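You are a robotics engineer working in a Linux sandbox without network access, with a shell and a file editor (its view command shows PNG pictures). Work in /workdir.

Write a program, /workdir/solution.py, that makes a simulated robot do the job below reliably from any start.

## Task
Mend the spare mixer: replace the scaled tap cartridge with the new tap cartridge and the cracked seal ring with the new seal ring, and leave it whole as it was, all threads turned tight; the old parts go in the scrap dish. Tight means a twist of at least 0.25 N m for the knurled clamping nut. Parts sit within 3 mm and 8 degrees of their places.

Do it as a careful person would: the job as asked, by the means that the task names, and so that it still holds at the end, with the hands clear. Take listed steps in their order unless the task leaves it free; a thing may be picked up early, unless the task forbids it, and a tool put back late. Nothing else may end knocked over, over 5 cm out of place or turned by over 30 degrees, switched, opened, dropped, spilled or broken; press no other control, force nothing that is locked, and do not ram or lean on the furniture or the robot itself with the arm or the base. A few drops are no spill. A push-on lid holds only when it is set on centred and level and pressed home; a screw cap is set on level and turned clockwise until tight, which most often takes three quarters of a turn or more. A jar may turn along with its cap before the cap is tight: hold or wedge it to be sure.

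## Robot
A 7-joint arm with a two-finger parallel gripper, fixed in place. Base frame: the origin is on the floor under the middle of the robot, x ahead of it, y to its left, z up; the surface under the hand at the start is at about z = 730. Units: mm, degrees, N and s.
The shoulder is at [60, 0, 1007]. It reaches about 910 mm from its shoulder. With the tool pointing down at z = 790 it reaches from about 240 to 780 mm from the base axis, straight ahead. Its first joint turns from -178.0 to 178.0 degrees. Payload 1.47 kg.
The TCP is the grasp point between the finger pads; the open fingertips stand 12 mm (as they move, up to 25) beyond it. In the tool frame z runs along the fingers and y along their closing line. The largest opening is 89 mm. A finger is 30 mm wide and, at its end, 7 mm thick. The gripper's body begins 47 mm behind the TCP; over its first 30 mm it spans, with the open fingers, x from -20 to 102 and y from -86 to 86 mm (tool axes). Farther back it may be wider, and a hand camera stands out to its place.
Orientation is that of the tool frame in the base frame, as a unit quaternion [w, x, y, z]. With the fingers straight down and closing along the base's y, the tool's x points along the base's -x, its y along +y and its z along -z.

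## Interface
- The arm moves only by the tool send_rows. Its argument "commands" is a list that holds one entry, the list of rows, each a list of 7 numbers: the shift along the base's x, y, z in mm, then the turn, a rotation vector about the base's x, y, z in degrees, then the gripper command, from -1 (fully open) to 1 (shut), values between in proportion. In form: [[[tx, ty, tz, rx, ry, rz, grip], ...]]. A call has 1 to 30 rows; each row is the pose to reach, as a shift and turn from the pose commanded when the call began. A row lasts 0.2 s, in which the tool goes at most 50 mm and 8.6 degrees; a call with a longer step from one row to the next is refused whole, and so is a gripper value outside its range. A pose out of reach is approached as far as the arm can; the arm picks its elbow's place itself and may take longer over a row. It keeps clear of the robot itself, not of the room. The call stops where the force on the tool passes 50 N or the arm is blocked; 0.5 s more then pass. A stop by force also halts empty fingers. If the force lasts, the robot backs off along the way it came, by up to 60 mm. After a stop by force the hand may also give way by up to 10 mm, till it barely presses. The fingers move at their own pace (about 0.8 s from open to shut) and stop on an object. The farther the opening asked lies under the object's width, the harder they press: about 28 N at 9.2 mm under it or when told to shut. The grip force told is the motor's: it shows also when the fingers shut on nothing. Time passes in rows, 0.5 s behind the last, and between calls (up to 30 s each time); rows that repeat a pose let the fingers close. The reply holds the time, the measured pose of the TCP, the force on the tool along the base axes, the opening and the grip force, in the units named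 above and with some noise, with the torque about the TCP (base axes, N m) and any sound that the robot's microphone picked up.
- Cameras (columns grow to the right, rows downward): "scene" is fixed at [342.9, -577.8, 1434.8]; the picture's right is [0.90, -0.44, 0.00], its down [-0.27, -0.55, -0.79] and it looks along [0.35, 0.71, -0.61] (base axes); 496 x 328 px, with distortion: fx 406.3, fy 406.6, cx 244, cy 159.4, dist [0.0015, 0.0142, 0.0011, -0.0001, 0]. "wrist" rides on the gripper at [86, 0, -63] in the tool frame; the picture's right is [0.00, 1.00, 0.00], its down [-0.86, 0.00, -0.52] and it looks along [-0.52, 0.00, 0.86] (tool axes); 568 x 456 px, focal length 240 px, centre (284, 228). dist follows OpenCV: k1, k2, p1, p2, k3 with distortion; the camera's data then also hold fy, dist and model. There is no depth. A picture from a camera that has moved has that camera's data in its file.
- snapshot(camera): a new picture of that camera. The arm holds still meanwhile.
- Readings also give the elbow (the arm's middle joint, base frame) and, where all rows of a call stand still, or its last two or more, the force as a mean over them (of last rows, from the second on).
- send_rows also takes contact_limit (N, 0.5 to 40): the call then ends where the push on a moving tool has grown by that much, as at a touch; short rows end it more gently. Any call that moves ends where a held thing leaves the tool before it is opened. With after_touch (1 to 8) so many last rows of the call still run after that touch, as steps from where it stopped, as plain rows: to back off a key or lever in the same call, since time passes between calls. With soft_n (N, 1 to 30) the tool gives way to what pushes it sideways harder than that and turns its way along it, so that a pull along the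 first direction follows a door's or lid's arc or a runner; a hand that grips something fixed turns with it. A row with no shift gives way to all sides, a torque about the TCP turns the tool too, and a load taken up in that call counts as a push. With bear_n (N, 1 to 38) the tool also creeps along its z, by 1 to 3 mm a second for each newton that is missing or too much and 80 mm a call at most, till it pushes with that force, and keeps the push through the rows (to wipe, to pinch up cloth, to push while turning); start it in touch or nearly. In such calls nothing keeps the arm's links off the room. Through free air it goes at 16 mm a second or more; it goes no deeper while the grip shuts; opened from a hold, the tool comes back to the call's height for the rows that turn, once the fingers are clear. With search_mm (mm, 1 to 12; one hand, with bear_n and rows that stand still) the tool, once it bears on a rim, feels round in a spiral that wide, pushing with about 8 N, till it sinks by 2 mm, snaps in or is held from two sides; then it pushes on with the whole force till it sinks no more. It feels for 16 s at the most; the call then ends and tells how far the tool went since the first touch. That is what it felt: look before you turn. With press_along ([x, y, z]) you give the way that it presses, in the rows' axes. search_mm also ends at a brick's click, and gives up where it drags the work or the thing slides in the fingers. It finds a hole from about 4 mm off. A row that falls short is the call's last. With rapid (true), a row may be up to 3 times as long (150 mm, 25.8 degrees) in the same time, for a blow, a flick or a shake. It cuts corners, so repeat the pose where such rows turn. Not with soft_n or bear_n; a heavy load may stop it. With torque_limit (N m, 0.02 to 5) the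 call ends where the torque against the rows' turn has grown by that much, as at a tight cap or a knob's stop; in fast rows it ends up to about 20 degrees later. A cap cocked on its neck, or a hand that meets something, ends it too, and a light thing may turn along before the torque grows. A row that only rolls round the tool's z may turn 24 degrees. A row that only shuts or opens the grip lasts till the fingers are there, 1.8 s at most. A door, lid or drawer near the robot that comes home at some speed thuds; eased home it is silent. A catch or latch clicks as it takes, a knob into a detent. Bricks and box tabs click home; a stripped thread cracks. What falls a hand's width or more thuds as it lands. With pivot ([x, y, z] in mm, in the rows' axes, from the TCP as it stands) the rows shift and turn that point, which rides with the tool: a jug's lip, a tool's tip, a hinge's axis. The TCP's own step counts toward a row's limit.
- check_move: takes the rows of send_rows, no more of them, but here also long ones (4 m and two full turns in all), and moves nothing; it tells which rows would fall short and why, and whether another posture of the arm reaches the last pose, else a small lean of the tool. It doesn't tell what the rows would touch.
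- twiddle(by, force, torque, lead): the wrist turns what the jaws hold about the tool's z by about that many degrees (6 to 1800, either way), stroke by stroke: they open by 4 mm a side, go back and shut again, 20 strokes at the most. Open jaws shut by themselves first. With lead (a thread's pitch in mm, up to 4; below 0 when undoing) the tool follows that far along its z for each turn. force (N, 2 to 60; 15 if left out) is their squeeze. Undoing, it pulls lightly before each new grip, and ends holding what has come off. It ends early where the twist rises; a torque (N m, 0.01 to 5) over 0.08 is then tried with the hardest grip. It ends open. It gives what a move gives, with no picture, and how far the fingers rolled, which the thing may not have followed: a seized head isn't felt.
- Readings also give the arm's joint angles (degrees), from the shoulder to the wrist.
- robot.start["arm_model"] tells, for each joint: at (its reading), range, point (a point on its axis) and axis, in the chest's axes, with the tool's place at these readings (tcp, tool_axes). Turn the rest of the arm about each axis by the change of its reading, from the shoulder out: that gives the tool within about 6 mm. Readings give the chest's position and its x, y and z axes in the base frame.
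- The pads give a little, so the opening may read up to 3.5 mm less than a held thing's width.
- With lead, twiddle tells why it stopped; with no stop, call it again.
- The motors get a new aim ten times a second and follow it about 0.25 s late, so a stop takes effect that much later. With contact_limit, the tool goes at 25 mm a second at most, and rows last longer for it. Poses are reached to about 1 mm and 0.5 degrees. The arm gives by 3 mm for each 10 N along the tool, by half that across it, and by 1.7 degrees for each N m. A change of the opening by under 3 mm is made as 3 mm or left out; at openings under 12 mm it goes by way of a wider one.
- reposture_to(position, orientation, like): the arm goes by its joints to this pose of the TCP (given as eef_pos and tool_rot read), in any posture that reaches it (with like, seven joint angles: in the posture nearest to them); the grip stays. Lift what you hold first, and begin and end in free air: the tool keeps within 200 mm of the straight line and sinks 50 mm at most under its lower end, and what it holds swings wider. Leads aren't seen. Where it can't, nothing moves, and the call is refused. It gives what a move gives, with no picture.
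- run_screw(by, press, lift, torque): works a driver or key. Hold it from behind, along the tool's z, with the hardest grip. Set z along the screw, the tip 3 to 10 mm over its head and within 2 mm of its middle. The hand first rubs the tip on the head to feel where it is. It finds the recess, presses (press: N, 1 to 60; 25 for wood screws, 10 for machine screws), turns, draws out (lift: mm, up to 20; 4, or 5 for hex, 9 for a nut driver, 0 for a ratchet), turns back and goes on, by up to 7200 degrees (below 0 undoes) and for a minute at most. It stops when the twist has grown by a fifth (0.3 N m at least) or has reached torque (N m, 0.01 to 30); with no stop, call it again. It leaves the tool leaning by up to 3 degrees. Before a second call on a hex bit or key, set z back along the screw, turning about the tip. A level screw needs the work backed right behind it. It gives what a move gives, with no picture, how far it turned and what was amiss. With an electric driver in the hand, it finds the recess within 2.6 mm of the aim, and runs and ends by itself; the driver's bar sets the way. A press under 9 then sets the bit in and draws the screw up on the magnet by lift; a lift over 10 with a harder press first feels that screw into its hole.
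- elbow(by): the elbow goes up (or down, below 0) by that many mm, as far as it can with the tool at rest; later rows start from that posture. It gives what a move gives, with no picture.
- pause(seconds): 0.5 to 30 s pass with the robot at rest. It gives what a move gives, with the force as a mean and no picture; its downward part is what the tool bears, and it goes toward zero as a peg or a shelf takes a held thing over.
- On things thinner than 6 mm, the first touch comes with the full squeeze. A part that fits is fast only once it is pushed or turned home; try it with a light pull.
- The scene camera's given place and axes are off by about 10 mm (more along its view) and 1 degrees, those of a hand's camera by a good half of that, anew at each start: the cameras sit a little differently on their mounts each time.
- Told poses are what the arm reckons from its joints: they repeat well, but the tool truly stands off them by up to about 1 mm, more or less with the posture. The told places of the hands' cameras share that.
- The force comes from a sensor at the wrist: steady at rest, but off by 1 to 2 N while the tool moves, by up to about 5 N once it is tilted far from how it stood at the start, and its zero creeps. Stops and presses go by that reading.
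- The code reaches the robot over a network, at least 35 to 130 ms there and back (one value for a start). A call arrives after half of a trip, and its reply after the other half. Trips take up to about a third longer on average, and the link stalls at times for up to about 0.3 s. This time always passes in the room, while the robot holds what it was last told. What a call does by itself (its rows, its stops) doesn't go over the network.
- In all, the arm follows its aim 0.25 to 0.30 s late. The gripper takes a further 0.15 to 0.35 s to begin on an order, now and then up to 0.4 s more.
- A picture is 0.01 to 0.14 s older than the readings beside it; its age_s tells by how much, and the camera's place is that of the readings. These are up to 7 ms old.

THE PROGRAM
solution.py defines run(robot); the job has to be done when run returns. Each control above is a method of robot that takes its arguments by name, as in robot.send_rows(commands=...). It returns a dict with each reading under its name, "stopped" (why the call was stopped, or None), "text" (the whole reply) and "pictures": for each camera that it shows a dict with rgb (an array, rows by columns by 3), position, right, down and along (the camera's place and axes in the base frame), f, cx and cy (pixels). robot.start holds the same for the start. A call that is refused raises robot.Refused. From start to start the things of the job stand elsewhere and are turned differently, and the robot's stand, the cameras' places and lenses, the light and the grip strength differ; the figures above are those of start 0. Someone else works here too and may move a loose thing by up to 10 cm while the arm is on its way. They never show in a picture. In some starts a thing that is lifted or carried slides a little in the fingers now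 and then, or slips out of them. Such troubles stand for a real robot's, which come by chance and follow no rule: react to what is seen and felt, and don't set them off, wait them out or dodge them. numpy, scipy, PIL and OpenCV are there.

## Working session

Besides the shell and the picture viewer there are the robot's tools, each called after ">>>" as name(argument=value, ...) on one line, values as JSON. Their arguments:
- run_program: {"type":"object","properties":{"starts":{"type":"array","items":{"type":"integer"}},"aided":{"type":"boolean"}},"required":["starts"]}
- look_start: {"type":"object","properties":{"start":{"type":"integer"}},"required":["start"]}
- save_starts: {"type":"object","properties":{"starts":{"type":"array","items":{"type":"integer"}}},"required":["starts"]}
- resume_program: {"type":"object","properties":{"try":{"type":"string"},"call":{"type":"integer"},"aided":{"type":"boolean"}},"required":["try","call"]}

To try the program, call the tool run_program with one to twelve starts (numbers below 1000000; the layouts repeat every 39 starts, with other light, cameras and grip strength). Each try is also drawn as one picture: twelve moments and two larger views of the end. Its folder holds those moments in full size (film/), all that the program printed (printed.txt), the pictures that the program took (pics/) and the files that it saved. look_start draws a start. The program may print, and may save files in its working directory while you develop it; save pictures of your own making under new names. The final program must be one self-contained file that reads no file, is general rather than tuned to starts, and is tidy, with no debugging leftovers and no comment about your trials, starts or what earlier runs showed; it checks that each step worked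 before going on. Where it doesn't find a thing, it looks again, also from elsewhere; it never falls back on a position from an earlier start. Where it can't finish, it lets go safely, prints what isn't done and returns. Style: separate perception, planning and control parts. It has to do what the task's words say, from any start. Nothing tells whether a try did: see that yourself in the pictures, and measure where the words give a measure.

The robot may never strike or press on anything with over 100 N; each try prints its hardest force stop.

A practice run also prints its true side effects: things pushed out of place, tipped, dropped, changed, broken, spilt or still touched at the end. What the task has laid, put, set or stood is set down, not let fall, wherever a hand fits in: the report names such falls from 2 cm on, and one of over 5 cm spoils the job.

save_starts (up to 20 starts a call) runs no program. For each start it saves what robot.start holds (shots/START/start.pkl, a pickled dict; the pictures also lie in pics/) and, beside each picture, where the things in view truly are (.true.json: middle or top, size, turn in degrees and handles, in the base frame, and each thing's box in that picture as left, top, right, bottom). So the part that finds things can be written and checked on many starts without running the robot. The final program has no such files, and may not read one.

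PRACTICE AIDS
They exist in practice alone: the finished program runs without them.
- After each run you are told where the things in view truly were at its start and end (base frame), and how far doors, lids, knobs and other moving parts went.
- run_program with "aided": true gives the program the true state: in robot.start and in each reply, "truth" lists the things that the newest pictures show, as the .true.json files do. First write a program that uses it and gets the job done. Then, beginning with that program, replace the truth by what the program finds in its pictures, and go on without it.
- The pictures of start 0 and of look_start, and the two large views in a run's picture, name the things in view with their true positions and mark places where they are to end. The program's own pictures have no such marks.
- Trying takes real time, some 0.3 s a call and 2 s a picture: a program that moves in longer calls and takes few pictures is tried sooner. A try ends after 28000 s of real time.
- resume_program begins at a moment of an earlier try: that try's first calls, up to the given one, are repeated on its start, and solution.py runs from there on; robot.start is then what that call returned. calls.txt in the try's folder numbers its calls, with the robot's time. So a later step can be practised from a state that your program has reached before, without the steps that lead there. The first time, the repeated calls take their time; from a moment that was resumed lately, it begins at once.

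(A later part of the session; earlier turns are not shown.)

View /workdir/tmp/m.png

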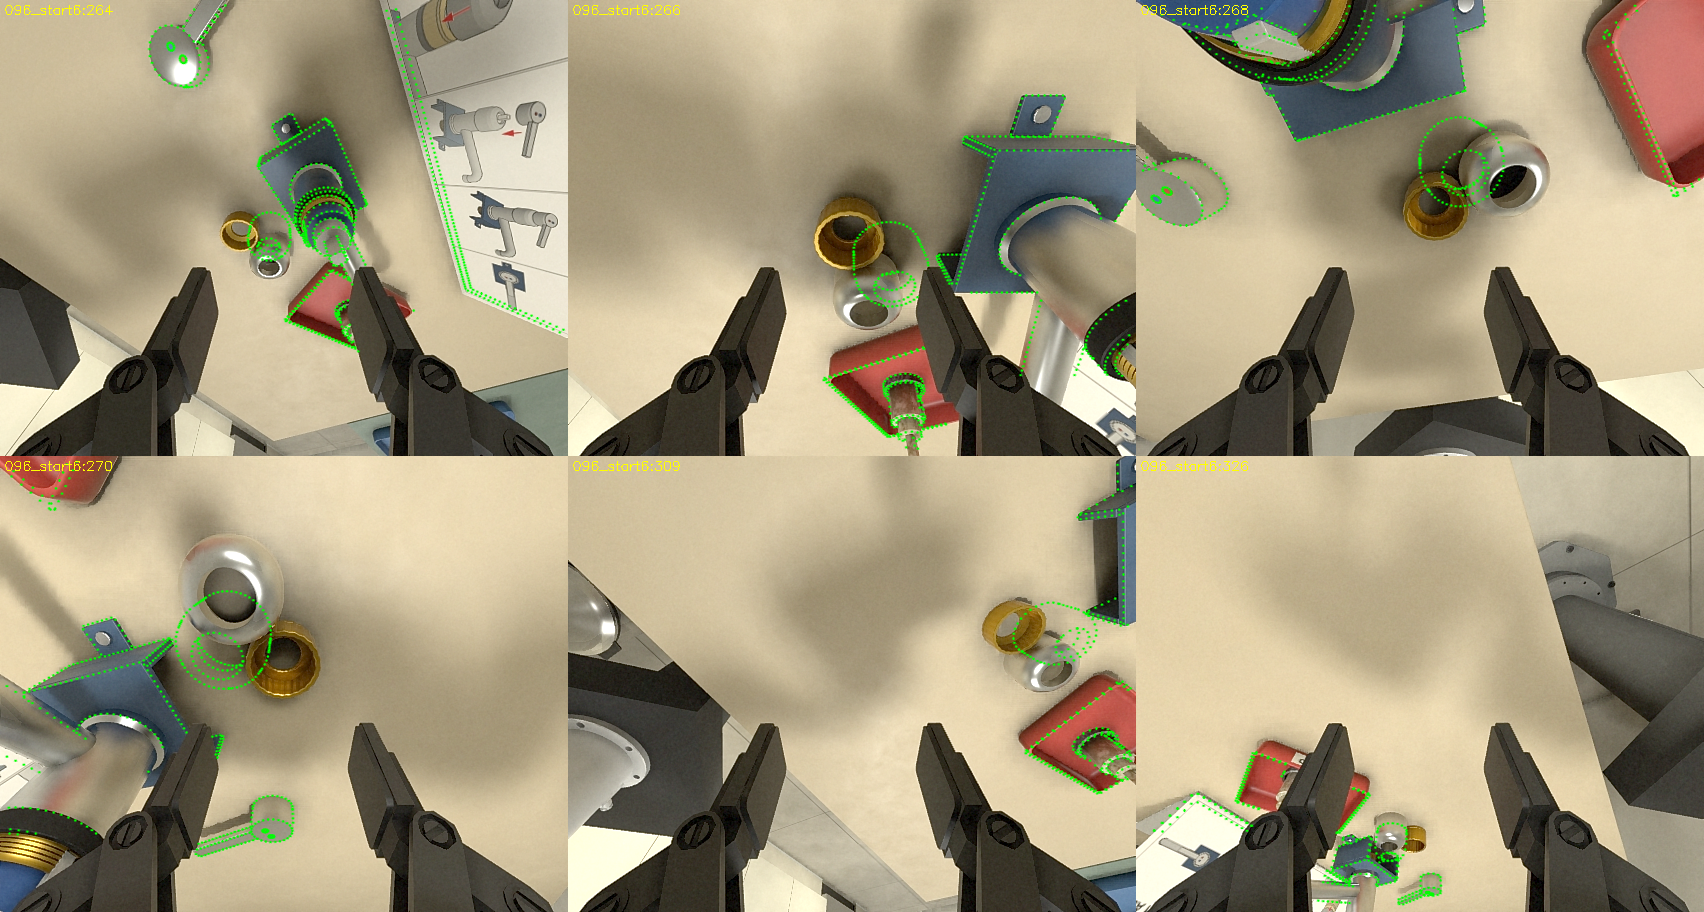

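```bash
cd /workdir; cat src/3_perception.py
```

```text
# =====================================================================================
# Perception
# =====================================================================================

ON_TABLE = (4, 4, 0, 0, 0, 5)
ON_AXIS = (0.7, 0.7, 3, 0.5, 0.5, 4)
ANYHOW = (2, 2, 2, 4, 4, 4)
IN_HAND = (1, 0.2, 1, 0.2, 3, 2)
HINT, LIKELY, SURE, CONVINCING, PLAIN = 0.14, 0.2, 0.25, 0.33, 0.4
FAINTNESS = {"chrome": 1.35, "mottled": 1.35}

Sighting = namedtuple("Sighting", "pose score")


def ramp(values, low, high):
    return ((values - low) / (high - low)).clip(0, 1)


def slopes_of(image):
    smooth = cv2.GaussianBlur(image, (0, 0), 0.8)
    return [np.atleast_3d(cv2.Sobel(smooth, cv2.CV_32F, *order, scale=0.125))
            for order in ((1, 0), (0, 1))]


def bearing_of(across, down, faint):
    """The edges' direction as a doubled angle, of length one where they are far from faint."""
    peak = cv2.dilate((across ** 2 + down ** 2).sum(axis=2), np.ones((3, 3), np.uint8))
    double = np.dstack([(across ** 2 - down ** 2).sum(axis=2), 2 * (across * down).sum(axis=2)])
    return double / (peak + faint ** 2)[..., None]


def read_at(image, pixels):
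    """The picture's values at an array of pixels, interpolated."""
    flat = pixels.reshape(-1, 2)
    padded = np.zeros(((len(flat) // 1024 + 1) * 1024, 2), np.float32)
    padded[:len(flat)] = flat
    values = cv2.remap(image, padded.reshape(-1, 1024, 2), None, cv2.INTER_LINEAR)
    return values.reshape(len(padded), -1)[:len(flat)].reshape(pixels.shape[:-1] + image.shape[2:])


class View:
    """A picture with its camera's pose, prepared for finding edges and colours."""

    def __init__(self, picture, camera, hand, table_colour):
        """The hand lists the shapes, with their poses, that come along with the camera."""
        self.camera, self.hand = camera, hand
        self.focal, self.centre = picture["f"], np.array([picture["cx"], picture["cy"]])
        rgb = np.asarray(picture["rgb"]).astype(np.float32)
        self.size = np.array(rgb.shape[1::-1])
        scaled = rgb / np.float32(table_colour * np.median(rgb.mean(axis=2)) / table_colour.mean())
        red, green, blue = cv2.split(scaled)
        self.slopes = slopes_of(cv2.merge([(red + green + blue) / 3, 0.9 * (blue - red),
                                           0.9 * (green - (red + blue) / 2)]))
        energy = sum(slope ** 2 for slope in self.slopes).sum(axis=2)
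        self.faint = 3.0 * float(np.sqrt(np.percentile(energy, 30)))
        red, green, blue = cv2.split(np.log(cv2.GaussianBlur(scaled, (0, 0), 0.7) + 0.07))
        self.light, self.blueness, self.redness = (red + green + blue) / 3, blue - red, red - green
        self.fields = {}

    @property
    def eye(self):
        return self.camera[:3, 3]

    def project(self, points):
        local = (points - self.eye) @ self.camera[:3, :3]
        return self.centre + self.focal * local[..., :2] / np.maximum(local[..., 2:], 1.0)

    def project_shifted(self, points, shifts):
        """The pixels of the points, once for each of the shifts."""
        local, moves = ((rows @ self.camera[:3, :3]).T.astype(np.float32) for rows in (points - self.eye, shifts))
        x, y, depth = local[:, None, :] + moves[:, :, None]
        scale = np.float32(self.focal) / np.maximum(depth, 1)
        return np.stack([x * scale + float(self.centre[0]), y * scale + float(self.centre[1])], axis=-1)

    def shows(self, points, margin=4):
        pixels = self.project(points)
        ahead = (points - self.eye) @ self.camera[:3, 2] > 20
        return ahead & ((pixels > margin) & (pixels < self.size - 1 - margin)).all(axis=-1)

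    def on_plane(self, pixels, z):
        """The points at this height that the pixels show."""
        rays = np.c_[(pixels - self.centre) / self.focal, np.ones(len(pixels))] @ self.camera[:3, :3].T
        return self.eye + rays * (z - self.eye[2]) / np.minimum(rays[:, 2:], -1e-3)

    def pixel_size(self, point):
        return np.linalg.norm(point - self.eye) / self.focal

    def paint(self, colour):
        """How much each pixel looks like this colour, from 0 to 1; shadows do not count.

        Chrome counts twice where it is grey, since half of it mirrors the table.
        """
        if colour not in self.fields:
            self.fields[colour] = self.measure(colour)
        return self.fields[colour]

    def measure(self, colour):
        if colour == "blue":
            return ramp(self.blueness, 0.3, 0.6)
        if colour == "red":
            return ramp(self.redness, 0.4, 0.75)
        if colour == "brass":
            return ramp(-self.blueness, 0.25, 0.55) * (1 - self.paint("red"))
        if colour == "grey":
            return ramp(cv2.GaussianBlur(self.blueness, (0, 0), 1.0), 0.05, 0.13)
        if colour == "chrome":
            return 2 * self.paint("grey") ** 2
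        if colour == "dark":
            surround = cv2.morphologyEx(self.light, cv2.MORPH_CLOSE, np.ones((25, 25), np.uint8))
            return ramp(surround - self.light, 0.2, 0.7) * (1 - self.paint("blue"))
        if colour == "plain":
            return np.maximum(self.paint("grey"), self.paint("dark")) * (1 - self.paint("blue"))
        return self.mottling()

    def mottling(self):
        """Limescale has about the table's colour, but it is blotchy."""
        blue, red = (cv2.GaussianBlur(part, (0, 0), 2.0) for part in (self.blueness, self.redness))
        grain = np.sqrt(cv2.cornerMinEigenVal(cv2.GaussianBlur(self.light, (0, 0), 1.2), 9).clip(0))
        beige = (1 - ramp(red, 0.2, 0.4)) * (1 - ramp(blue, 0.08, 0.18)) * ramp(self.light, -1.5, -1.2)
        return cv2.morphologyEx(beige * ramp(grain / np.percentile(grain, 30), 1.8, 3.2),
                                cv2.MORPH_OPEN, np.ones((7, 7), np.uint8))

    def spots(self, colour, z, others):
        """The points at this height that show the colour, but for those behind the others."""
        points = self.on_plane(2 * np.argwhere(self.paint(colour)[::2, ::2] > 0.5)[:, ::-1], z)
        points = points[np.hypot(points[:, 0], points[:, 1]) < 1200]
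        return points[~hidden_by([*self.hand, *others], points, self.eye)]

    def outline(self, shape, pose, others, spacing=3.0):
        """A shape's edge points in this picture (in the shape's frame) and their normals."""
        step = spacing * self.pixel_size(pose[:3, 3])
        nearby = [other for other in self.hand if other[0] is not shape]
        points, tangents = visible_edges(shape, pose, self.eye, step, [*nearby, *others])
        shown = self.shows(apply(pose, points))
        points, tangents = points[shown], tangents[shown]
        along = unit(self.project(apply(pose, points + 0.2 * tangents))
                     - self.project(apply(pose, points)))
        return points, along[:, ::-1] * (1, -1)

    def without(self, things):
        """This view without the edges of the hand and of the things, each a shape with its pose."""
        kept = np.ones(self.light.shape, np.uint8)
        for shape, pose in [*self.hand, *things]:
            points = apply(pose, self.outline(shape, pose, things)[0])
            for pixel in self.project(points).round().astype(int).tolist():
                cv2.circle(kept, pixel, int(2.5 + 1 / self.pixel_size(pose[:3, 3])), 0, -1)
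        view = copy.copy(self)
        view.slopes, view.fields = [slope * kept[..., None] for slope in self.slopes], {}
        return view

    def agreement(self, pixels, normals, blur):
        """How well the picture's edges run as the given ones do, from -1 to 1 for each pixel."""
        if blur not in self.fields:
            field = bearing_of(*self.slopes, self.faint)
            self.fields[blur] = cv2.GaussianBlur(field, (0, 0), blur).astype(np.float32)
        double = np.c_[normals[:, 0] ** 2 - normals[:, 1] ** 2, 2 * normals[:, 0] * normals[:, 1]]
        values = read_at(self.fields[blur], pixels)
        return values[..., 0] * double[:, 0] + values[..., 1] * double[:, 1]

    def nearest_edges(self, pixels, normals, reach):
        """How far along each normal the likeliest edge lies, and how sure that edge is."""
        offsets = np.arange(-reach - 0.5, reach + 0.51, 0.5)
        spots = pixels[:, None] + offsets[:, None] * normals[:, None]
        side = normals[:, None, ::-1] * (1, -1)
        slope = sum(read_at(part, spots + aside * side) * normals[:, None, axis, None]
                    for axis, part in enumerate(self.slopes) for aside in (-1.0, 0.0, 1.0))
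        strength = np.linalg.norm(slope, axis=2) / 3
        before, here, after = strength[:, :-2], strength[:, 1:-1], strength[:, 2:]
        merit = np.sqrt(here) * np.exp(-0.5 * (offsets[1:-1] / reach) ** 2)
        merit *= (here >= before) & (here > after)
        best = np.arange(len(pixels)), merit.argmax(axis=1)
        before, here, after = before[best], here[best], after[best]
        fine = 0.25 * (after - before) / np.maximum(2 * here - before - after, 1e-9)
        sure = here ** 2 / (here ** 2 + self.faint ** 2) * (merit[best] > 0)
        return offsets[1:-1][best[1]] + fine.clip(-0.5, 0.5), sure


class Camera:
    """The hand's camera: makes views of its pictures and learns how it sits on the hand."""

    def __init__(self, picture, tool):
        """It starts from a picture in which the table lies under the hand."""
        told = shift(np.asarray(picture["position"]))
        axes = np.column_stack([picture[axis] for axis in ("right", "down", "along")])
        told[:3, :3] = Rotation.from_matrix(axes).as_matrix()
        self.mount = self.told_mount = inverse(tool) @ told
        rgb = np.asarray(picture["rgb"])
        rows, columns = rgb.shape[:2]
        patch = rgb[rows // 4:rows // 2, columns // 3:2 * columns // 3]
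        self.table_colour = np.median(cv2.blur(patch.astype(np.float32), (5, 5)), axis=(0, 1))

    def view(self, picture, tool, opening, load=()):
        hand = [(blind_shape(opening), tool),
                *((thing.shape, tool @ hold) for thing, hold in load)]
        return View(picture, tool @ self.mount, hand, self.table_colour)

    def calibrate(self, shape, guess, views):
        """Fit a fixed shape and the camera's mount at once, and give the shape's pose."""
        pose, correction = fit(shape, guess, views, (8, 8, 0, 0, 0, 4), (), guess, (8, 8, 8, 1, 1, 1))
        self.mount = self.mount @ correction
        return pose


def grid(reach, step):
    """Level shifts that cover a square."""
    steps = spread_over(-reach, reach, step)
    return np.array([(x, y, 0.0) for x in steps for y in steps])


def best_slide(view, pixels, normals, reach):
    """The shift of an outline, within so many pixels, that lays it best on the picture's edges."""
    slides = grid(reach, 1.0)[:, :2]
    score = view.agreement(pixels + slides[:, None], normals, 1.2).mean(axis=1)
    return slides[(score * (1 - 0.15 * (slides ** 2).sum(axis=1) / reach ** 2)).argmax()]


def nudged(pose, change):
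    return pose @ shift(change[:3]) @ turn(change[3:])


def fit(shape, guess, views, spread, others, frame, mount=None):
    """Lay a shape's edges on the pictures, and give its pose and a correction of the cameras.

    Spread is how far the guess may be off along and about the axes of the frame.  With such a
    spread for the mount, the views' cameras are corrected as well.
    """
    prior = 1.0 / np.maximum(np.r_[spread, np.zeros(6) if mount is None else mount], 1e-5) ** 2
    cameras = [view.camera for view in views]
    state, pose = np.zeros(12), guess
    for stage, reach in enumerate((4.0, 3.0, 2.5, 2.0, 1.5)):
        sliding = mount is not None and stage == 0
        matches = []
        for view in views:
            points, normals = view.outline(shape, pose, others)
            if len(points) >= 6:
                pixels = view.project(apply(pose, points))
                pixels += best_slide(view, pixels, normals, 16) if sliding else 0
                offsets, sure = view.nearest_edges(pixels, normals, reach)
                matches.append((view, points, normals, (pixels * normals).sum(axis=1) + offsets, sure))
        if not matches:
            break
        for width in (30.0, 4.0, 2.0) if sliding else (0.6 * reach,) * 3:
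            rows, misses, weights = (np.concatenate(part) for part in zip(
                *(linearise(nudged(frame, state[:6]), pose, *match) for match in matches)))
            weights = weights / (1 + (misses / width) ** 2) ** 2
            normal = rows.T @ (rows * weights[:, None])
            state -= np.linalg.solve(normal + np.diag(prior), rows.T @ (weights * misses) + prior * state)
            pose = nudged(frame, state[:6]) @ inverse(frame) @ guess
            if mount is not None:
                for view, camera in zip(views, cameras):
                    view.camera = nudged(camera, state[6:])
    return pose, nudged(np.eye(4), state[6:])


def linearise(frame, pose, view, points, normals, targets, sure):
    """How far the edge points miss their edges, and how that changes with shape and camera."""
    world = apply(pose, points)
    local = apply(inverse(view.camera), world)
    pull = np.c_[normals, -(normals * local[:, :2]).sum(axis=1) / local[:, 2]] * view.focal / local[:, 2:]
    framed = pull @ view.camera[:3, :3].T @ frame[:3, :3]
    rows = np.c_[framed, np.radians(np.cross(apply(inverse(frame), world), framed)),
                 -pull, -np.radians(np.cross(local, pull))]
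    return rows, (view.project(world) * normals).sum(axis=1) - targets, sure


def filling(thing, pose, views, others, shifts=np.zeros((1, 3))):
    """How much of the thing's face shows its colour, for each of the shifts."""
    total, count = np.full(len(shifts), 0.5), 1
    for view in views if len(thing.face) else ():
        points = apply(pose, thing.face)
        points = points[view.shows(points) & ~hidden_by([(thing.shape, pose), *view.hand, *others], points, view.eye)]
        total += read_at(view.paint(thing.colour), view.project_shifted(points, shifts)).sum(axis=1)
        count += len(points)
    return total / count


def likeness(thing, pose, views, others, shifts=np.zeros((1, 3)), blur=0.5, spacing=3.0):
    """How well the pictures show the thing at this pose, for each of the shifts: 1 at best."""
    total, count = np.zeros(len(shifts)), 0
    for view in views:
        points, normals = view.outline(thing.shape, pose, others, spacing)
        pixels = view.project_shifted(apply(pose, points), shifts)
        total += view.agreement(pixels, normals, blur).sum(axis=1)
        count += len(points)
    return total / (count + 50 / spacing) * ramp(filling(thing, pose, views, others, shifts), 0.1, 0.5)


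def likeliest(thing, guesses, shifts, views, others, blur=1.2, odds=lambda pose: 1.0):
    """The best few of the guesses, each slid to where it is likeliest."""
    slid = []
    for guess in guesses:
        scores = likeness(thing, guess, views, others, shifts, blur, max(4.0, thing.radius / 20))
        pose = shift(shifts[scores.argmax()]) @ guess
        slid.append(Sighting(pose, scores.max() * odds(pose)))
    return [seen.pose for seen in sorted(slid, key=lambda seen: -seen.score)[:5]]


def fitted(thing, guesses, spread, views, others, axes=np.eye(4)):
    """The sightings that come of fitting each guess; the spread counts along the given axes."""
    poses = [fit(thing.shape, guess, views, spread, others, shift(apply(guess, thing.centre) - axes[:3, 3]) @ axes)[0]
             for guess in guesses]
    return [Sighting(pose, likeness(thing, pose, views, others)[0]) for pose in poses]


def best_of(sightings):
    return max(sightings, key=lambda seen: seen.score, default=Sighting(None, -1.0))


def wholeness(thing, pose, views, others):
    """How well both of a thing's main solids show: some straight edge may pass for one of them."""
    product = 1.0
    for index in (0, 1):
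        rest, scores = thing.shape[:index] + thing.shape[index + 1:], [np.full(10, 0.15)]
        for view in views:
            points, normals = view.outline([thing.shape[index]], pose, [(rest, pose), *others])
            scores.append(view.agreement(view.project(apply(pose, points)), normals, 0.5))
        product *= max(0.0, np.concatenate(scores).mean())
    return np.sqrt(product)


def plainness(thing, pose, views, world):
    """The likeness of a loose thing, on a scale that is the same for all things."""
    others = world.around(thing)
    score = likeness(thing, pose, views, others)[0]
    if thing is world.handle:
        score = min(score, wholeness(thing, pose, views, others))
    return score * FAINTNESS.get(thing.colour, 1.0)


def poses_on_table(thing, guesses, reach, views, world):
    """Sightings of a thing that lies within this reach of one of the guesses."""
    size = min((view.pixel_size(guess[:3, 3]) for view in views for guess in guesses), default=1.0)
    others = world.around(thing)
    guesses = likeliest(thing, guesses, grid(reach, max(1.5 * size, reach / 20)), views, others,
                        odds=lambda pose: np.sqrt(in_sight(thing, pose, views, others)) if thing.grips else 1.0)
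    if thing.round:
        guesses += likeliest(thing, guesses, grid(14 * size, 0.7 * size), views, others, 0.5)
    elif thing.grips:
        guesses = [likeliest(thing, [turned_about(guess, guess[:3, 3], (0, 0, yaw)) for yaw in range(-9, 10, 3)],
                             grid(6 * size, size), views, others)[0] for guess in guesses]
    return [Sighting(pose, plainness(thing, pose, views, world))
            for pose, _ in fitted(thing, guesses, ON_TABLE, views, others)
            if thing is world.card or world.has_room(thing, pose)]


def patches(points, weights, size):
    """The middles of the heaviest clusters among points on the table."""
    cell = 5.0
    edges = np.arange(-1200, 1201, cell)
    counts = np.histogram2d(points[:, 0], points[:, 1], (edges, edges), weights=weights)[0]
    density = cv2.GaussianBlur(counts, (0, 0), 0.6 * size / cell)
    peaks = np.argwhere((density == cv2.dilate(density, np.ones((5, 5), np.uint8))) & (density > 0.001))
    peaks = peaks[np.argsort(-density[tuple(peaks.T)])][:8]
    return [np.r_[edges[peak] + cell / 2, TABLE] for peak in peaks]


def in_sight(thing, pose, views, others):
    """The largest share of a thing at this pose that a picture has in full sight."""
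    points = apply(pose, thing.skin[::3])
    return max(np.mean(view.shows(points) & ~hidden_by([*view.hand, *others], points, view.eye)) for view in views)


def search_table(thing, views, world, near=None, anyhow=True):
    """The best sighting of a thing wherever the pictures show its colour.

    It most likely stands upright, and is near the given point.
    """
    others, size = world.around(thing), min(thing.radius, 55)
    views = [view.without(others) for view in views]
    spots = np.vstack([view.spots(thing.colour, TABLE + min(thing.centre[2], 25), others) for view in views])
    spots = spots[world.within_area(spots) > 10]

    def is_off(points):
        return 0 * points[..., 0] if near is None else ramp(np.linalg.norm((points - near)[..., :2], axis=-1), 130, 300)
    places = [(*place[:2], TABLE if thing is world.dish else world.floor_at(place))
              for place in patches(spots, 1 - 0.9 * is_off(spots), size)]
    sightings = []
    for rest in (thing.standing, *(thing.tumbled if anyhow else ())):
        poses = [upright(*place, yaw) @ rest for place in places for yaw in thing.yaws(rest)]
        for pose, score in poses_on_table(thing, poses, size, views, world):
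            odds = ramp(in_sight(thing, pose, views, others), 0.2, 0.6) * (1 - 0.35 * is_off(pose[:3, 3]))
            sightings.append(Sighting(pose, score * odds * (1.0 if rest is thing.standing else 0.9)))
    return best_of(sightings)


def sighting_near(thing, pose, views, world):
    """The best sighting of a thing that lies about like this."""
    guesses = [turned_about(pose, apply(pose, thing.centre), (0, 0, yaw)) for yaw in thing.yaws(pose) if abs(yaw) <= 40]
    return best_of(poses_on_table(thing, guesses, 8, views, world))


def leans(tilts):
    """Level rotation vectors: none, and each of the tilts in all directions."""
    return [0 * UP] + [tilt * level(way) for tilt in tilts for way in range(0, 360, 30)]


def propped_sighting(part, place, views, world):
    """The best sighting of a part that is about at this place, but lies on another thing or leans on it."""
    things, others = world.known(part), world.around(part)
    if not part.grips or gaps(place[None], things, 100)[0] > part.radius + 15:
        return best_of([])
    views, aside, guesses = [view.without(others) for view in views], np.arange(-9, 9.1, 1.5), []
    for rest in (part.standing, *part.tumbled):
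        centred = shift(-apply(rest, part.centre) * (1, 1, 0)) @ rest
        flat = [upright(*place[:2], TABLE, yaw) @ centred for yaw in part.yaws(rest)]
        guess = likeliest(part, flat, lattice(2 * aside, 2 * aside, (0, 4, 8, 12)), views, others, 2.0)[0]
        tilted = [turned_about(guess, apply(guess, part.centre), lean) for lean in leans((6, 12, 19, 26, 34))]
        grounded = [shift(0, 0, TABLE - apply(pose, part.skin)[:, 2].min()) @ pose for pose in tilted]
        guesses += likeliest(part, grounded, lattice(aside, aside, range(0, 9, 2)), views, others)[:3]
    return best_of(Sighting(pose, plainness(part, pose, views, world))
                   for pose, _ in fitted(part, guesses, ANYHOW, views, others)
                   if world.has_room(part, pose) and gaps(apply(pose, part.skin), things, 6).min() < 6)


def locate(thing, views, world, least=SURE):
    """Sightings of a loose thing, best first: where it is thought to be, and elsewhere with at least this score."""
    near = far = best_of([])
    if thing.pose is not None and not world.on_mixer(thing):
        near = sighting_near(thing, thing.pose, views, world)
    if near.score < PLAIN:
        far = search_table(thing, views, world, thing.last_place, near.score < 0.3 or tilt_of(near.pose) > 30)
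    return [far] * int(far.score >= max(least, near.score + 0.08)) + [near] * int(near.score >= min(least, LIKELY))


def showing_through(part, pose, views, things):
    """How well the pictures show those edges of the things that the part would hide at this pose."""
    scores = [np.zeros(20)]
    for view, thing in itertools.product(views, things):
        others = [(other.shape, other.pose) for other in things if other is not thing]
        points, normals = view.outline(thing.shape, thing.pose, others)
        points = apply(thing.pose, points)
        behind = hidden_by([(part.shape, pose)], points, view.eye)
        scores.append(view.agreement(view.project(points[behind]), normals[behind], 0.5))
    return max(0.0, float(np.concatenate(scores).mean()))


def pose_on_mixer(part, yaw, views, world):
    """The best sighting of a part that rests somehow on top of the mixer, turned by about this yaw."""
    middle = world.seat(part)[:3, 3] + part.centre[2] * UP
    guesses = [shift(middle) @ turn(lean) @ upright(0, 0, -part.centre[2], yaw + more)
               for lean in leans((12, 24, 36, 48)) for more in ((0,) if part.round else (-20, 0, 20))]
    aside = np.arange(-9, 9.1, 1.5)
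    shifts = lattice(aside, aside, np.arange(0, max(168 - part.seat, 25), 1.5))
    stack = [thing for thing in world.stack() if thing is not part]
    others = world.around(part)
    sightings = fitted(part, likeliest(part, guesses, shifts, views, others), ANYHOW, views, others)
    return best_of(Sighting(pose, score - 0.5 * showing_through(part, pose, views, stack)) for pose, score in sightings)


def held_pose(part, tool, hold, view, others):
    """A sighting of a held part: as it was taken, unless it has plainly slid in the fingers."""
    guesses = [tool @ turned_about(hold, (0, 0, 15), (0, tilt, 0)) for tilt in range(-30, 31, 5)]
    shifts = lattice(spread_over(-5, 5, 0.8), (0,), spread_over(-8, 13, 0.8)) @ tool[:3, :3].T
    slid = best_of(fitted(part, likeliest(part, guesses, shifts, [view], others), IN_HAND, [view], others, tool))
    kept = likeness(part, tool @ hold, [view], others, grid(0.7, 0.7) @ view.camera[:3, :3].T).max()
    unlikely = 0.01 * max(0.0, np.linalg.norm(turn_between(tool @ hold, slid.pose)) - 15)
    return slid if slid.score - unlikely > max(SURE, kept + 0.12) else Sighting(tool @ hold, kept)


def handle_near(handle, pose, spread, views, others):
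    """A sighting of the handle at about this pose, from which its lever may have swung by some degrees."""
    return best_of(fitted(handle, [pose @ turn(0, 0, yaw) for yaw in range(-6, 7, 3)], spread, views, others))


def search_card(views, world):
    """Look for the card, which faces the robot from somewhere behind the mixer."""
    mixer = world.mixer.pose[:3, 3]
    ahead = upright(*mixer, heading(mixer))
    poses = [ahead @ upright(130, aside, 0, yaw) for aside in (-200, 0, 200) for yaw in range(-45, 46, 4)]
    return best_of(poses_on_table(world.card, poses, 110, views, world))


def rib_contrast(pose, views, others):
    """How plainly a blue cartridge's pale rib shows where this pose has it; None if that side is not seen."""
    rib, contrasts = heading(-pose[:3, 1]), []
    points = np.array([pose[:3, 3] + radius * level(rib + aside) + UP * z
                       for aside, radius in ((-20, 17.3), (0, 19.0), (20, 17.3)) for z in (29, 32, 35, 37)])
    for view in views:
        if (abs(wrap(rib - heading(view.eye - pose[:3, 3]))) < 55 and view.shows(points).all()
                and not hidden_by([*view.hand, *others], points, view.eye).any()):
            one, middle, other = read_at(view.blueness, view.project(points)).reshape(3, -1).mean(axis=1)
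            contrasts.append(min(one, other) - middle)
    return max(contrasts, default=None)


def keyed_pose(cartridge, views, others):
    """A standing cartridge's pose with its rib where it shows, or else out of sight; and how plainly it shows."""
    def merit(pose):
        contrast = rib_contrast(pose, views, others)
        return (0.25 if contrast is None else contrast) + 2 * likeness(cartridge, pose, views, others)[0]
    guess = max((cartridge.pose @ turn(0, 0, side + more) for side in SIDES for more in range(-16, 17, 4)), key=merit)
    return Sighting(fit(cartridge.shape, guess, views, ON_TABLE, others, guess)[0],
                    rib_contrast(guess, views, others) or 0.0)


def ring_is_seated(mixer, views):
    """Whether the top of the mixer's brass neck shows all round, and something else right under it."""
    bare, covered = [], []
    for view in views:
        towards = heading(view.eye - mixer.pose[:3, 3])
        upper, lower = (view.project(np.array([[mixer.pose[:3, 3] + 20 * level(towards + aside) + UP * z
                                                for z in heights] for aside in range(-45, 46, 15)]))
                        for heights in ((113.5, 115, 116.5), (104, 105.5, 107)))
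        darker = ramp(read_at(view.light, upper).mean(axis=1) - read_at(view.light, lower).mean(axis=1), 0.25, 0.6)
        bare.append(read_at(view.paint("brass"), upper).mean())
        covered.append(np.maximum(darker, 1 - read_at(view.paint("brass"), lower).mean(axis=1)).mean())
    return min(bare) > 0.8 and min(covered) > 0.6


def evenness(ring, pose, views, others, shifts):
    """How nearly a ring would be of one colour at this pose, for each of the shifts: 1 at best."""
    skin = apply(pose, circles((22, 0), (23.6, 2), (23.6, 6), (22, 8), (20.4, 2), (20.4, 6)))
    spreads = []
    for view in views:
        points = skin[view.shows(skin) & ~hidden_by([(ring.shape, pose), *view.hand, *others], skin, view.eye)]
        if len(points):
            pixels = view.project_shifted(points, shifts)
            colours = np.stack([read_at(part, pixels) for part in (view.light, view.blueness, view.redness)], -1)
            offsets = (colours - np.median(colours, axis=1, keepdims=True)) * (1, 2, 2)
            spreads.append(np.linalg.norm(offsets, axis=2).clip(0, 0.7).mean(axis=1))
    return np.exp(-2 * np.mean(spreads, axis=0)) if spreads else 0.0


def ring_on(cartridge, ring, perches, expected, views, others):
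    """The best sighting of a ring on one of its perches; it may be expected to hang in some direction."""
    aside = (-1.5, -0.5, 0.5, 1.5)
    shifts, best = lattice(aside, aside, (-2, -1, 0, 1, 2)), (-np.inf, None)
    for perch in perches:
        for direction in range(0, 360, 10) if perch.aside else (0,):
            pose = perched(cartridge, direction, perch)
            scores = likeness(ring, pose, views, others, shifts)
            merits = scores * evenness(ring, pose, views, others, shifts) * perch.odds
            if expected is not None and perch.tilt:
                merits *= 0.9 + 0.1 * np.cos(np.radians(direction - expected))
            if merits.max() > best[0]:
                best = merits.max(), Sighting(shift(shifts[merits.argmax()]) @ pose, scores[merits.argmax()])
    return best[1]
```

```bash
cd /workdir; cat src/7_job.py
```

```text
# =====================================================================================
# The job
# =====================================================================================

STROKE = 135.0
THREAD_TURN = 600.0
SNUG, TIGHT = 0.3, 0.45

Step = namedtuple("Step", "words advance needed", defaults=(True,))


class Job:
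    """The steps of the repair.

    Each call of a step does what comes next, going by how things stand, and tells whether the step
    is done.  So a step can be taken up again from wherever it was broken off.
    """

    def __init__(self, robot):
        self.fitter = Fitter(robot)
        self.arm, self.world = self.fitter.arm, self.fitter.world
        self.nut_threaded = True

    def steps(self):
        """The steps in their order; the later ones can't do without those that are needed."""
        world = self.world
        return [Step("find the things", self.find_things),
                Step("take the handle off", lambda: self.take_off(world.handle)),
                Step("take the dome cover off", lambda: self.take_off(world.dome)),
                Step("undo the clamping nut", lambda: self.take_off(world.nut)),
                Step("take the scaled cartridge and the cracked ring out", self.take_out_old_parts),
                Step("put the old parts in the scrap dish", self.scrap_old_parts, False),
                Step("fit the new cartridge", lambda: self.insert(world.new_cartridge)),
                Step("fit the new ring", self.fit_ring),
                Step("square the new cartridge up", self.square_up, False),
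                Step("screw the clamping nut tight", self.fit_nut),
                Step("press the dome cover on", lambda: self.press_on(world.dome)),
                Step("press the handle on", self.fit_handle),
                Step("see that the old parts are in the scrap dish", self.check_dish, False),
                Step("see that the mixer is whole", self.check_mixer, False)]

    def find_things(self):
        views = self.fitter.survey()
        for thing in (self.world.dish, self.world.new_cartridge, self.world.new_ring):
            self.fitter.find(thing, views)
        return True

    # ----- stripping -----

    def lift_off(self, part):
        self.fitter.grasp_in_place(part, STEM_GRIP if part.grips[0] is BODY_GRIP else part.grips[0])
        if part is self.world.nut and self.nut_threaded:
            self.unscrew()
        self.arm.lift(12, 2.0)
        self.fitter.lift_clear()

    def take_off(self, part):
        self.fitter.retrieve(part)
        if self.world.on_mixer(part):
            self.lift_off(part)
        if self.fitter.load:
            self.fitter.park()
        return True

    def unscrew(self):
        """Turn the nut stroke by stroke until it follows a light pull."""
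        for _ in range(10):
            self.fitter.regrip(STROKE)
            self.arm.spin(2 * STROKE, THREAD_PITCH * 2 * STROKE / 360, 15.0)
            held_at = self.arm.aim
            if self.arm.feel(shift(0, 0, 5) @ held_at, 4, 0.7):
                self.nut_threaded = False
                return
            self.arm.move(line(self.arm.aim, held_at))
        raise Lost("the clamping nut does not come off")

    def hook(self, ring, cartridge):
        """Lift a ring from its seat and hook it over the cartridge's shoulder."""
        ring.pose = self.world.seat(ring)
        self.fitter.grasp_in_place(ring, ROUND_GRIP._replace(spins=(90, 270)))
        self.arm.lift(cartridge.pose[2, 3] + SHOULDER + 2 - self.world.seat(ring)[2, 3], 3.0)
        self.arm.move(line(self.arm.aim, shift(7.7 * self.world.mixer.pose[:3, 1]) @ self.arm.aim, step=2.0))
        self.arm.feel(shift(0, 0, -5) @ self.arm.aim, 2, 0.5)
        self.fitter.release()

    def move_pair(self, ring, cartridge):
        """Bring a cartridge, with the ring that rides on it, to where the hand can lead the ring down."""
        world, fitter = self.world, self.fitter
        if not fitter.load:
            fitter.grasp_in_place(cartridge, STEM_GRIP if world.on_mixer(cartridge) else high_up(STEM_GRIP, 55))
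            fitter.load[ring], ring.pose = inverse(self.arm.tool) @ ring.pose, None
            fitter.lift_clear()
        rider = inverse(fitter.load[cartridge]) @ fitter.load[ring]
        if not fitter.put(lambda: unhooking_spots(cartridge, rider, world)):
            fitter.park()

    def take_out_old_parts(self):
        """Only what is inside keeps a ring round in the fingers, so it leaves the mixer on its cartridge."""
        world, fitter = self.world, self.fitter
        ring, cartridge = world.old_ring, world.old_cartridge
        fitter.retrieve(cartridge)
        fitter.retrieve(ring)
        if len(fitter.load) == 2:
            self.move_pair(ring, cartridge)
        elif not world.on_mixer(ring):
            return self.take_off(cartridge)
        elif not world.on_mixer(cartridge):
            self.insert(cartridge)
        elif world.is_seated(ring):
            self.hook(ring, cartridge)
        elif (ring_height(ring, cartridge) or 0) < SHOULDER - 3:
            fitter.lead_down(ring, cartridge)
        else:
            self.move_pair(ring, cartridge)
        return False

    def scrap_old_parts(self):
        """An empty ring goes in first, since the hand needs the most room for it."""
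        world, fitter = self.world, self.fitter
        ring, cartridge = world.old_ring, world.old_cartridge
        fitter.retrieve(cartridge)
        fitter.retrieve(ring)
        height = ring_height(ring, cartridge)
        if len(fitter.load) == 2:
            self.move_pair(ring, cartridge)
        elif height is not None and height > 15:
            if fitter.way_down(ring, cartridge):
                fitter.lead_down(ring, cartridge)
            else:
                self.move_pair(ring, cartridge)
        elif not world.in_dish(ring):
            if height is not None or not self.scrap(ring):
                self.shift_aside(cartridge if height is not None or world.in_dish(cartridge) else ring)
        elif not world.in_dish(cartridge):
            if not self.scrap(cartridge):
                self.shift_aside(cartridge)
        else:
            return True
        return False

    def scrap(self, part):
        """Bring a loose part to the dish, where it may lie as it does now; tell whether there is a way.

        If the hand has no room to stand the cartridge beside the ring, it goes inside the ring.
        """
        world, fitter = self.world, self.fitter
        choices = [functools.partial(dish_spots, part, world, rest) for rest in part.rests]
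        if part is world.old_cartridge:
            choices.insert(1, functools.partial(spots_in_ring, world.old_ring))
        return any((fitter.load or fitter.take(part, goals())) and fitter.put(goals) for goals in choices)

    # ----- putting together -----

    def shift_aside(self, part):
        """Bring a loose part to the open table, as near to upright as one move can; or else make way for that."""
        world, fitter = self.world, self.fitter

        def taken(thing):
            return any(fitter.take(thing, free_spots(thing, world, rest)) for rest in thing.rests)
        if fitter.load or taken(part) or any(map(taken, hindrances(part, world))):
            fitter.park()
        elif not any(map(fitter.shove, (part, *hindrances(part, world)))):
            world.doubt(part, part.pose)
            raise Trouble(f"the hand can't get at the {part.name}")

    def fetch(self, part, goals, identify=None):
        """Take a part so that it can go on the mixer, by way of the open table if need be."""
        fitter = self.fitter
        fitter.retrieve(part)
        if self.world.on_mixer(part):
            self.lift_off(part)
        if fitter.load:
            return
        for _ in range(7):
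            if tilt_of(part.pose) < 30:
                if identify:
                    identify(part)
                if fitter.take(part, goals, identify):
                    return
            self.shift_aside(part)
        raise Trouble(f"the {part.name} can't be taken as it should")

    def insert(self, cartridge):
        world, fitter = self.world, self.fitter
        fitter.retrieve(cartridge)
        if world.is_seated(cartridge):
            world.note_seated(cartridge)
            return True
        goals = [(0.0, world.seat(cartridge))]
        self.fetch(cartridge, goals, fitter.find_rib if cartridge is world.new_cartridge else None)
        tool = fitter.set_on(goals, 14, 8, 4)
        if self.arm.tool[2, 3] > tool[2, 3] + 2.5:
            fitter.key_in(tool)
        home = self.arm.tool[2, 3] <= tool[2, 3] + 2.5
        fitter.release()
        if home:
            world.note_seated(cartridge)
        return home

    def fit_ring(self):
        world, fitter = self.world, self.fitter
        ring, cartridge = world.new_ring, world.new_cartridge
        fitter.retrieve(ring)
        if world.is_seated(ring):
            return True
        if ring_height(ring, cartridge) is None:
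            goals = hooking_spots(cartridge, world)
            self.fetch(ring, goals)
            fitter.set_on(goals, 4.5, 3, 2)
            fitter.release(13)
        else:
            fitter.lead_down(ring, cartridge)
        return False

    def square_up(self):
        """The cartridge's rib has play in its slot; a pinch on the square stem turns it to the middle."""
        cartridge = self.world.new_cartridge
        try:
            self.fitter.grasp_in_place(cartridge, STEM_GRIP)
            self.fitter.release()
        finally:
            self.world.note_seated(cartridge)
        return True

    def fit_nut(self):
        world, fitter, nut = self.world, self.fitter, self.world.nut
        start = world.seat(nut) @ shift(0, 0, 4)
        self.fetch(nut, turned_round(start))
        fitter.set_on(turned_round(start), 2.5, 6, 3)
        fitter.release()
        world.place(nut, start)
        fitter.grasp_in_place(nut, NUT_GRIP)
        self.nut_threaded = True
        turned = self.tighten()
        fitter.release()
        world.note_seated(nut)
        if turned < THREAD_TURN:
            raise Trouble("the clamping nut does not get tight as it should")
        return True

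    def tighten(self):
        """Turn the nut stroke by stroke; give how far it went till it was tight, or 0 if it never was."""
        arm, turned = self.arm, 0.0
        for _ in range(10):
            self.fitter.regrip(-STROKE)
            free = arm.spin(-2 * STROKE, -THREAD_PITCH * 2 * STROKE / 360, 9.0, torque_limit=SNUG)
            turned += arm.roll + STROKE
            if not free:
                self.fitter.regrip(arm.roll - 40 if arm.roll > 60 else arm.roll)
                if not arm.spin(-20, 0, 1.5, torque_limit=TIGHT) and "torque" in arm.stopped:
                    return turned
        return 0.0

    def press_on(self, part):
        world, fitter, arm = self.world, self.fitter, self.arm
        goals = [(0.0, world.seat(part))]
        self.fetch(part, goals)
        fitter.set_on(goals, 3.5, 5, 3)
        for force in (28, 38):
            arm.sounds.clear()
            arm.feel(shift(0, 0, -force * 0.95) @ arm.aim, force, force / 30)
            arm.lift(0.8 * max(0.0, arm.force[2] - 8), 3.0)
            if arm.sounds[-1:] == ["snap"]:
                fitter.release()
                if arm.sounds[-1] != "snap":
                    raise Trouble(f"the {part.name} does not stay on")
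                world.note_seated(part)
                return True
        fitter.lift_clear()
        fitter.park()
        raise Trouble(f"the {part.name} does not snap on")

    def fit_handle(self):
        """The handle has play on its stem; where it comes to sit askew, it is put on anew."""
        for _ in range(3):
            self.press_on(self.world.handle)
            if self.handle_offset() < 2:
                break
        return True

    # ----- checking -----

    def handle_offset(self):
        """Look at the handle on the mixer; give how far its middle is from its place."""
        world, handle = self.world, self.world.handle
        views, seat = self.fitter.look_round_mixer((-60, 60)), world.seat(handle)
        pose, score = handle_near(handle, seat, ON_AXIS, views, world.around(handle))
        if score < SURE:
            world.doubt(handle, seat)
            raise Trouble("the handle is not seen in its place")
        world.place(handle, pose)
        return float(np.linalg.norm(handle.middle - apply(seat, handle.centre)))

    def check_dish(self):
        world, fitter = self.world, self.fitter
        if not fitter.load:
            views = fitter.look_round(world.dish.middle, 200, (-60, 60))
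            fitter.find(world.dish, views)
            for part in (world.old_cartridge, world.old_ring):
                if part not in world.astray and not fitter.sighted(part, views):
                    world.doubt(part, part.pose)
        return self.scrap_old_parts()

    def check_mixer(self):
        """The handle can only be at its place when all that is under it is down."""
        if self.handle_offset() > 3:
            raise Trouble("the handle does not sit as it should")
        return True

    # ----- troubles -----

    def persist(self, step):
        """Carry a step through, picking up after whatever goes wrong; give the last trouble if it can't be done."""
        troubles = []
        for _ in range(22):
            try:
                if step.advance():
                    return None
            except Exception as trouble:
                print(f"Setback while trying to {step.words}: {trouble}.")
                troubles.append(trouble)
                if isinstance(trouble, Lost):
                    self.fitter.let_go()
                if len(troubles) > 9:
                    break
        return troubles[-1] if troubles else Trouble("it does not come right")

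    def stand_back(self):
        """Put down what is held and get the hand clear of everything."""
        fitter = self.fitter
        with contextlib.suppress(Trouble):
            if fitter.load:
                fitter.lift_clear()
                fitter.park()
        if fitter.load:
            fitter.let_go()
        with contextlib.suppress(Trouble):
            fitter.go(low_lookout(self.arm.aim, fitter.hand(), self.world.known()))


def run(robot):
    job = Job(robot)
    steps, undone = job.steps(), []
    for index, step in enumerate(steps):
        trouble = job.persist(step)
        if trouble:
            job.stand_back()
            undone.append(f"{step.words} ({trouble})")
            if step.needed:
                undone += [later.words for later in steps[index + 1:]]
                break
    print("Not done: " + "; ".join(undone) if undone else "The mixer is mended.")
```

```bash
cd /workdir; cat runs/096_start10/printed.txt | cut -c1-160; grep -n -i "INDUCED\|TROUBLE\|scaled" runs/096_start10/trace.txt | cut -c1-190 | head -50
```

```text
Setback while trying to take the scaled cartridge and the cracked ring out: the part slipped out of the fingers.
Setback while trying to fit the new ring: the part slipped out of the fingers.
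Setback while trying to screw the clamping nut tight: the part slipped out of the fingers.
The mixer is mended.
42:  90   found_on_cartridge cracked ring scaled cartridge
45:  94   grasp scaled cartridge
49: 104     INDUCED DROP ['scaled cartridge', 'cracked ring'] [ 678.5 -143.9  946.3] w 0.0
50: 104     TROUBLE Lost the part slipped out of the fingers at [ 678.5 -143.9  946.3] w 0.0
54: 110    locate scaled cartridge [110] 0.38/0.25 [ 678.3 -145.4  768. ] yaw -20 tilt 0 | err [ 0.3 -0.4  0. ] truth yaw 157 tilt 0 3.0s
56: 116   found_on_cartridge cracked ring scaled cartridge
57: 120    locate scaled cartridge [118, 120] 0.39/0.39 [ 678.4 -145.   768. ] yaw -22 tilt 0 | err [ 0.4 -0.  -0. ] truth yaw 157 tilt 0 2.5s
59: 120   take_off scaled cartridge
61: 120   lead_down cracked ring scaled cartridge
68: 136   found_on_cartridge cracked ring scaled cartridge
69: 140    locate scaled cartridge [138, 140] 0.49 [ 678.  -143.8  768. ] yaw -22 tilt 0 | err [-0.  -0.8 -0. ] truth yaw 157 tilt 0 0.7s
149: 203     TROUBLE Lost the part slipped out of the fingers at [722.1 198.3 864.1] w 0.0
196: 273     INDUCED DROP ['clamping nut'] [574.8 196.3 916.5] w 0.0
197: 273     TROUBLE Lost the part slipped out of the fingers at [574.8 196.3 916.5] w 0.0
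248: 361   locate scaled cartridge [359, 361] 0.50 [ 677.9 -143.6  768. ] yaw -28 tilt 0 | err [-0.1 -0.6 -0. ] truth yaw 157 tilt 0 0.5s
```

```bash
cd /workdir; sed -n 40,80p runs/096_start10/trace.txt | cut -c1-200; grep -n "def unhooking_spots" -A22 src/4_planning.py;  grep -n "def dish_spots" -A26 src/4_planning.py; grep -n "def spots_in_ring" -A12 src/4_planning.py; grep -n "def free_spots" -A26 src/4_planning.py
```

```text
  88     * send_rows {'contact_limit': 2} [722.6 109.4 885.1] F [0.1 0.1 0.5] w 47.3 j 16 -11 5 stopped in row 8: touch
  90  take_out_old_parts
  90   found_on_cartridge cracked ring scaled cartridge
  94    ring seated False [('cra', array([719., 108., 854.]), 30)]
  94    ring on cracked ring [92, 94] 0.40 dir 0 exp 0 z 28 [718.3 110.1 853.5] yaw 0 tilt 33 | err [-0.7  2.1 -0.5] truth yaw -88 tilt 30
  94   grasp scaled cartridge
  98    held w 9.2 [714.6 109.2 898.4] lean 0 j7 5/9
  99     * send_rows {'contact_limit': 8} [715.4 109.3 903.8] F [-0.3  0.  -0.9] w 9.2 j 16 -12 5 stopped in row 5: touch
 101   put
 104     INDUCED DROP ['scaled cartridge', 'cracked ring'] [ 678.5 -143.9  946.3] w 0.0
 104     TROUBLE Lost the part slipped out of the fingers at [ 678.5 -143.9  946.3] w 0.0
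 104  let_go
 107  take_out_old_parts
 108       * elbow {'by': 200} [ 678.5 -143.8  986.4] F [-0.1 -0.1  0.1] w 26.0 j 3 -25 98 out of reach, approached as far as the arm can: row 1
 110    locate scaled cartridge [110] 0.38/0.25 [ 678.3 -145.4  768. ] yaw -20 tilt 0 | err [ 0.3 -0.4  0. ] truth yaw 157 tilt 0 3.0s
 116     confirmed True 0.41/0.20/0.41 [ 678.5 -145.1  768. ] yaw -20 tilt 0 | err [ 0.5 -0.1 -0. ] truth yaw 157 tilt 0
 116   found_on_cartridge cracked ring scaled cartridge
 120    locate scaled cartridge [118, 120] 0.39/0.39 [ 678.4 -145.   768. ] yaw -22 tilt 0 | err [ 0.4 -0.  -0. ] truth yaw 157 tilt 0 2.5s
 120    ring on cracked ring [118, 120] 0.45 dir -110 exp None z 27 [ 677.7 -146.3  764.5] yaw -110 tilt 33 | err [0.7 0.7 0.5] truth yaw 156 tilt 33
 120   take_off scaled cartridge
 120  scrap_old_parts
 120   lead_down cracked ring scaled cartridge
 120    grasp cracked ring
 124     held w 47.6 [ 675.5 -154.   778.4] lean 33 j7 61/63
 127    hop_down
 128       * send_rows {'contact_limit': 2.5} [ 678.5 -144.7  792. ] F [-0.3 -0.2  0.4] w 47.6 j 3 -22 86 stopped in row 3: touch
 131       * send_rows {'contact_limit': 2.5} [ 677.4 -146.5  792.5] F [-0.5 -0.7  0.4] w 47.6 j 3 -22 86 stopped in row 4: touch
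 136  scrap_old_parts
 136   found_on_cartridge cracked ring scaled cartridge
 140    locate scaled cartridge [138, 140] 0.49 [ 678.  -143.8  768. ] yaw -22 tilt 0 | err [-0.  -0.8 -0. ] truth yaw 157 tilt 0 0.7s
 140    ring on cracked ring [138, 140] 0.50 dir 0 exp 67 z -1 [ 677.8 -143.4  737. ] yaw -130 tilt 0 | err [-0.2  1.6 -1. ] truth yaw 157 tilt 0
 140  insert new cartridge
 140   find_rib new cartridge
 142     locate new cartridge [142] 0.54 [807.3  91.9 764. ] yaw -31 tilt 0 | err [ 0.3  1.9 -0. ] truth yaw -32 tilt 0 0.3s
 142    locate new cartridge [142] 0.54 [807.3  91.9 764. ] yaw -32 tilt 0 | err [ 0.3  1.9 -0. ] truth yaw -32 tilt 0 0.2s
 142    rib 0.64 at 56 1
 142    rib [808.7  92.4 764. ] yaw 56 tilt 0 | err [ 1.7  2.4 -0. ] truth yaw -32 tilt 0
 142   take new cartridge
 142    transfer None 0.0s
 142   shift_aside new cartridge
 142    take new cartridge
460:def unhooking_spots(cartridge, rider, world):
461-    """Where to stand a cartridge so that the ring that rides on it can be led down; best first."""
462-    options, things = [], world.known()
463-    for extra, spots in ((0, dish_spots(cartridge, world, cartridge.standing)[:120]),
464-                         (80, free_spots(cartridge, world, cartridge.standing)[:48])):
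465-        for cost, pose in spots:
466-            plans = list(itertools.takewhile(bool, (
467-                levelling(pose @ turn(0, 0, swing) @ rider, pose, pose[2, 3] + RING_DROP, things, 6)
468-                for swing in (-12, 12))))
469-            if len(plans) == 2:
470-                options.append((extra + cost + max(plan[0] for plan in plans), pose))
471-    return sorted(options, key=lambda option: option[0])
472-
473-
474-def hooking_spots(cartridge, world):
475-    """Where on a fitted cartridge's shoulder a ring can be laid by its wall; best first.
476-
477-    The ring lies to one side, which leaves room for the finger that is inside it.
478-    """
479-    options, things = [], world.known(cartridge, world.new_ring)
480-    for side in (0, 90, 180):
481-        pose = cartridge.pose @ turn(0, 0, side - 90) @ shift(0, 7.3, SHOULDER)
482-        plan = levelling(perched(cartridge.pose, heading(pose[:3, 1])), cartridge.pose,
336:def dish_spots(part, world, rest):
337-    """Poses for the part in the dish, each with its cost, best first."""
338-    options, things = [], world.known(part, world.dish)
339-    for x, y, yaw in itertools.product(range(-45, 46, 15), range(-24, 25, 12), range(0, 360, 30)):
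340-        pose = world.dish.pose @ upright(x, y, DISH_FLOOR, yaw) @ rest
341-        points = apply(pose, part.skin[::3])
342-        inside, room = world.within_dish(points).min(), gaps(points, things, 60).min()
343-        if inside > 6 and room > 5:
344-            options.append((0.4 * (40 - min(inside, 40)) + 0.3 * (60 - room), pose))
345-    return sorted(options, key=lambda option: option[0])
346-
347-
348-def spots_in_ring(ring):
349-    """The poses in which a cartridge stands inside a ring that lies flat in the dish."""
350-    flat = abs(ring.pose[2, 2]) > 0.98
351-    return turned_round(upright(*ring.middle[:2], TABLE + DISH_FLOOR, 0)) if flat else []
352-
353-
354-def at_part(tool, part, ahead, on_top, floor):
355-    """The pose of shut fingers, turned like this tool: low in the part, or with a corner dipped into its top."""
356-    tips, point = apply(tool, SHUT_TIPS), apply(part.pose, (0, 0, part.grips[0].pinch))
357-    if on_top:
358-        point = (part.pose @ part.shape[0].middle)[:3] + 0.55 * part.shape[0].radius * ahead
359-        point[2] = part.points[:, 2].max() - 5
360-        return shift(point - tips[tips[:, 2] < tips[:, 2].min() + 1].mean(axis=0)) @ tool
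361-    height = floor + max(3.0, 0.4 * (point[2] - floor))
362-    return shift(*(point - tips.mean(axis=0))[:2], height - tips[:, 2].min()) @ tool
348:def spots_in_ring(ring):
349-    """The poses in which a cartridge stands inside a ring that lies flat in the dish."""
350-    flat = abs(ring.pose[2, 2]) > 0.98
351-    return turned_round(upright(*ring.middle[:2], TABLE + DISH_FLOOR, 0)) if flat else []
352-
353-
354-def at_part(tool, part, ahead, on_top, floor):
355-    """The pose of shut fingers, turned like this tool: low in the part, or with a corner dipped into its top."""
356-    tips, point = apply(tool, SHUT_TIPS), apply(part.pose, (0, 0, part.grips[0].pinch))
357-    if on_top:
358-        point = (part.pose @ part.shape[0].middle)[:3] + 0.55 * part.shape[0].radius * ahead
359-        point[2] = part.points[:, 2].max() - 5
360-        return shift(point - tips[tips[:, 2] < tips[:, 2].min() + 1].mean(axis=0)) @ tool
312:def free_spots(part, world, rest):
313-    """Poses for the part on the open table, each with its cost, best first.
314-
315-    On its side, it lies so that the hand can lean over its top to stand it up.
316-    """
317-    mixer = world.mixer.pose[:3, 3]
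318-    places = mixer + grid(400, 25)
319-    reach = np.linalg.norm((places - SHOULDER_AT)[:, :2], axis=1)
320-    things = world.known(part)
321-    room = np.minimum(gaps(places + 20 * UP, things, 120), gaps(places + 100 * UP, things, 120))
322-    costs = 0.1 * np.linalg.norm(places - mixer, axis=1) + 0.4 * (100 - room).clip(0)
323-    costs += 0.5 * (reach - 520).clip(0) * (tilt_of(rest) > 30)
324-    usable = np.flatnonzero((reach > 330) & (reach < 660) & (room > 65) & (world.within_area(places) > 180))
325-    options = []
326-    for index in usable[np.argsort(costs[usable])][:25]:
327-        for yaw in range(0, 360, 30):
328-            pose = upright(*places[index], yaw) @ rest
329-            top = pose[:3, 2] * (1, 1, 0)
330-            if abs(top @ (places[index] - SHOULDER_AT)) < 0.4 * reach[index]:
331-                needed = np.vstack([apply(pose, part.skin[::5]), places[index] + 30 * UP + np.outer((80, 140), top)])
332-                options.append((costs[index] + 0.5 * (70 - gaps(needed, things, 70).min()), pose))
333-    return sorted(options, key=lambda option: option[0])
334-
335-
336-def dish_spots(part, world, rest):
337-    """Poses for the part in the dish, each with its cost, best first."""
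338-    options, things = [], world.known(part, world.dish)
```

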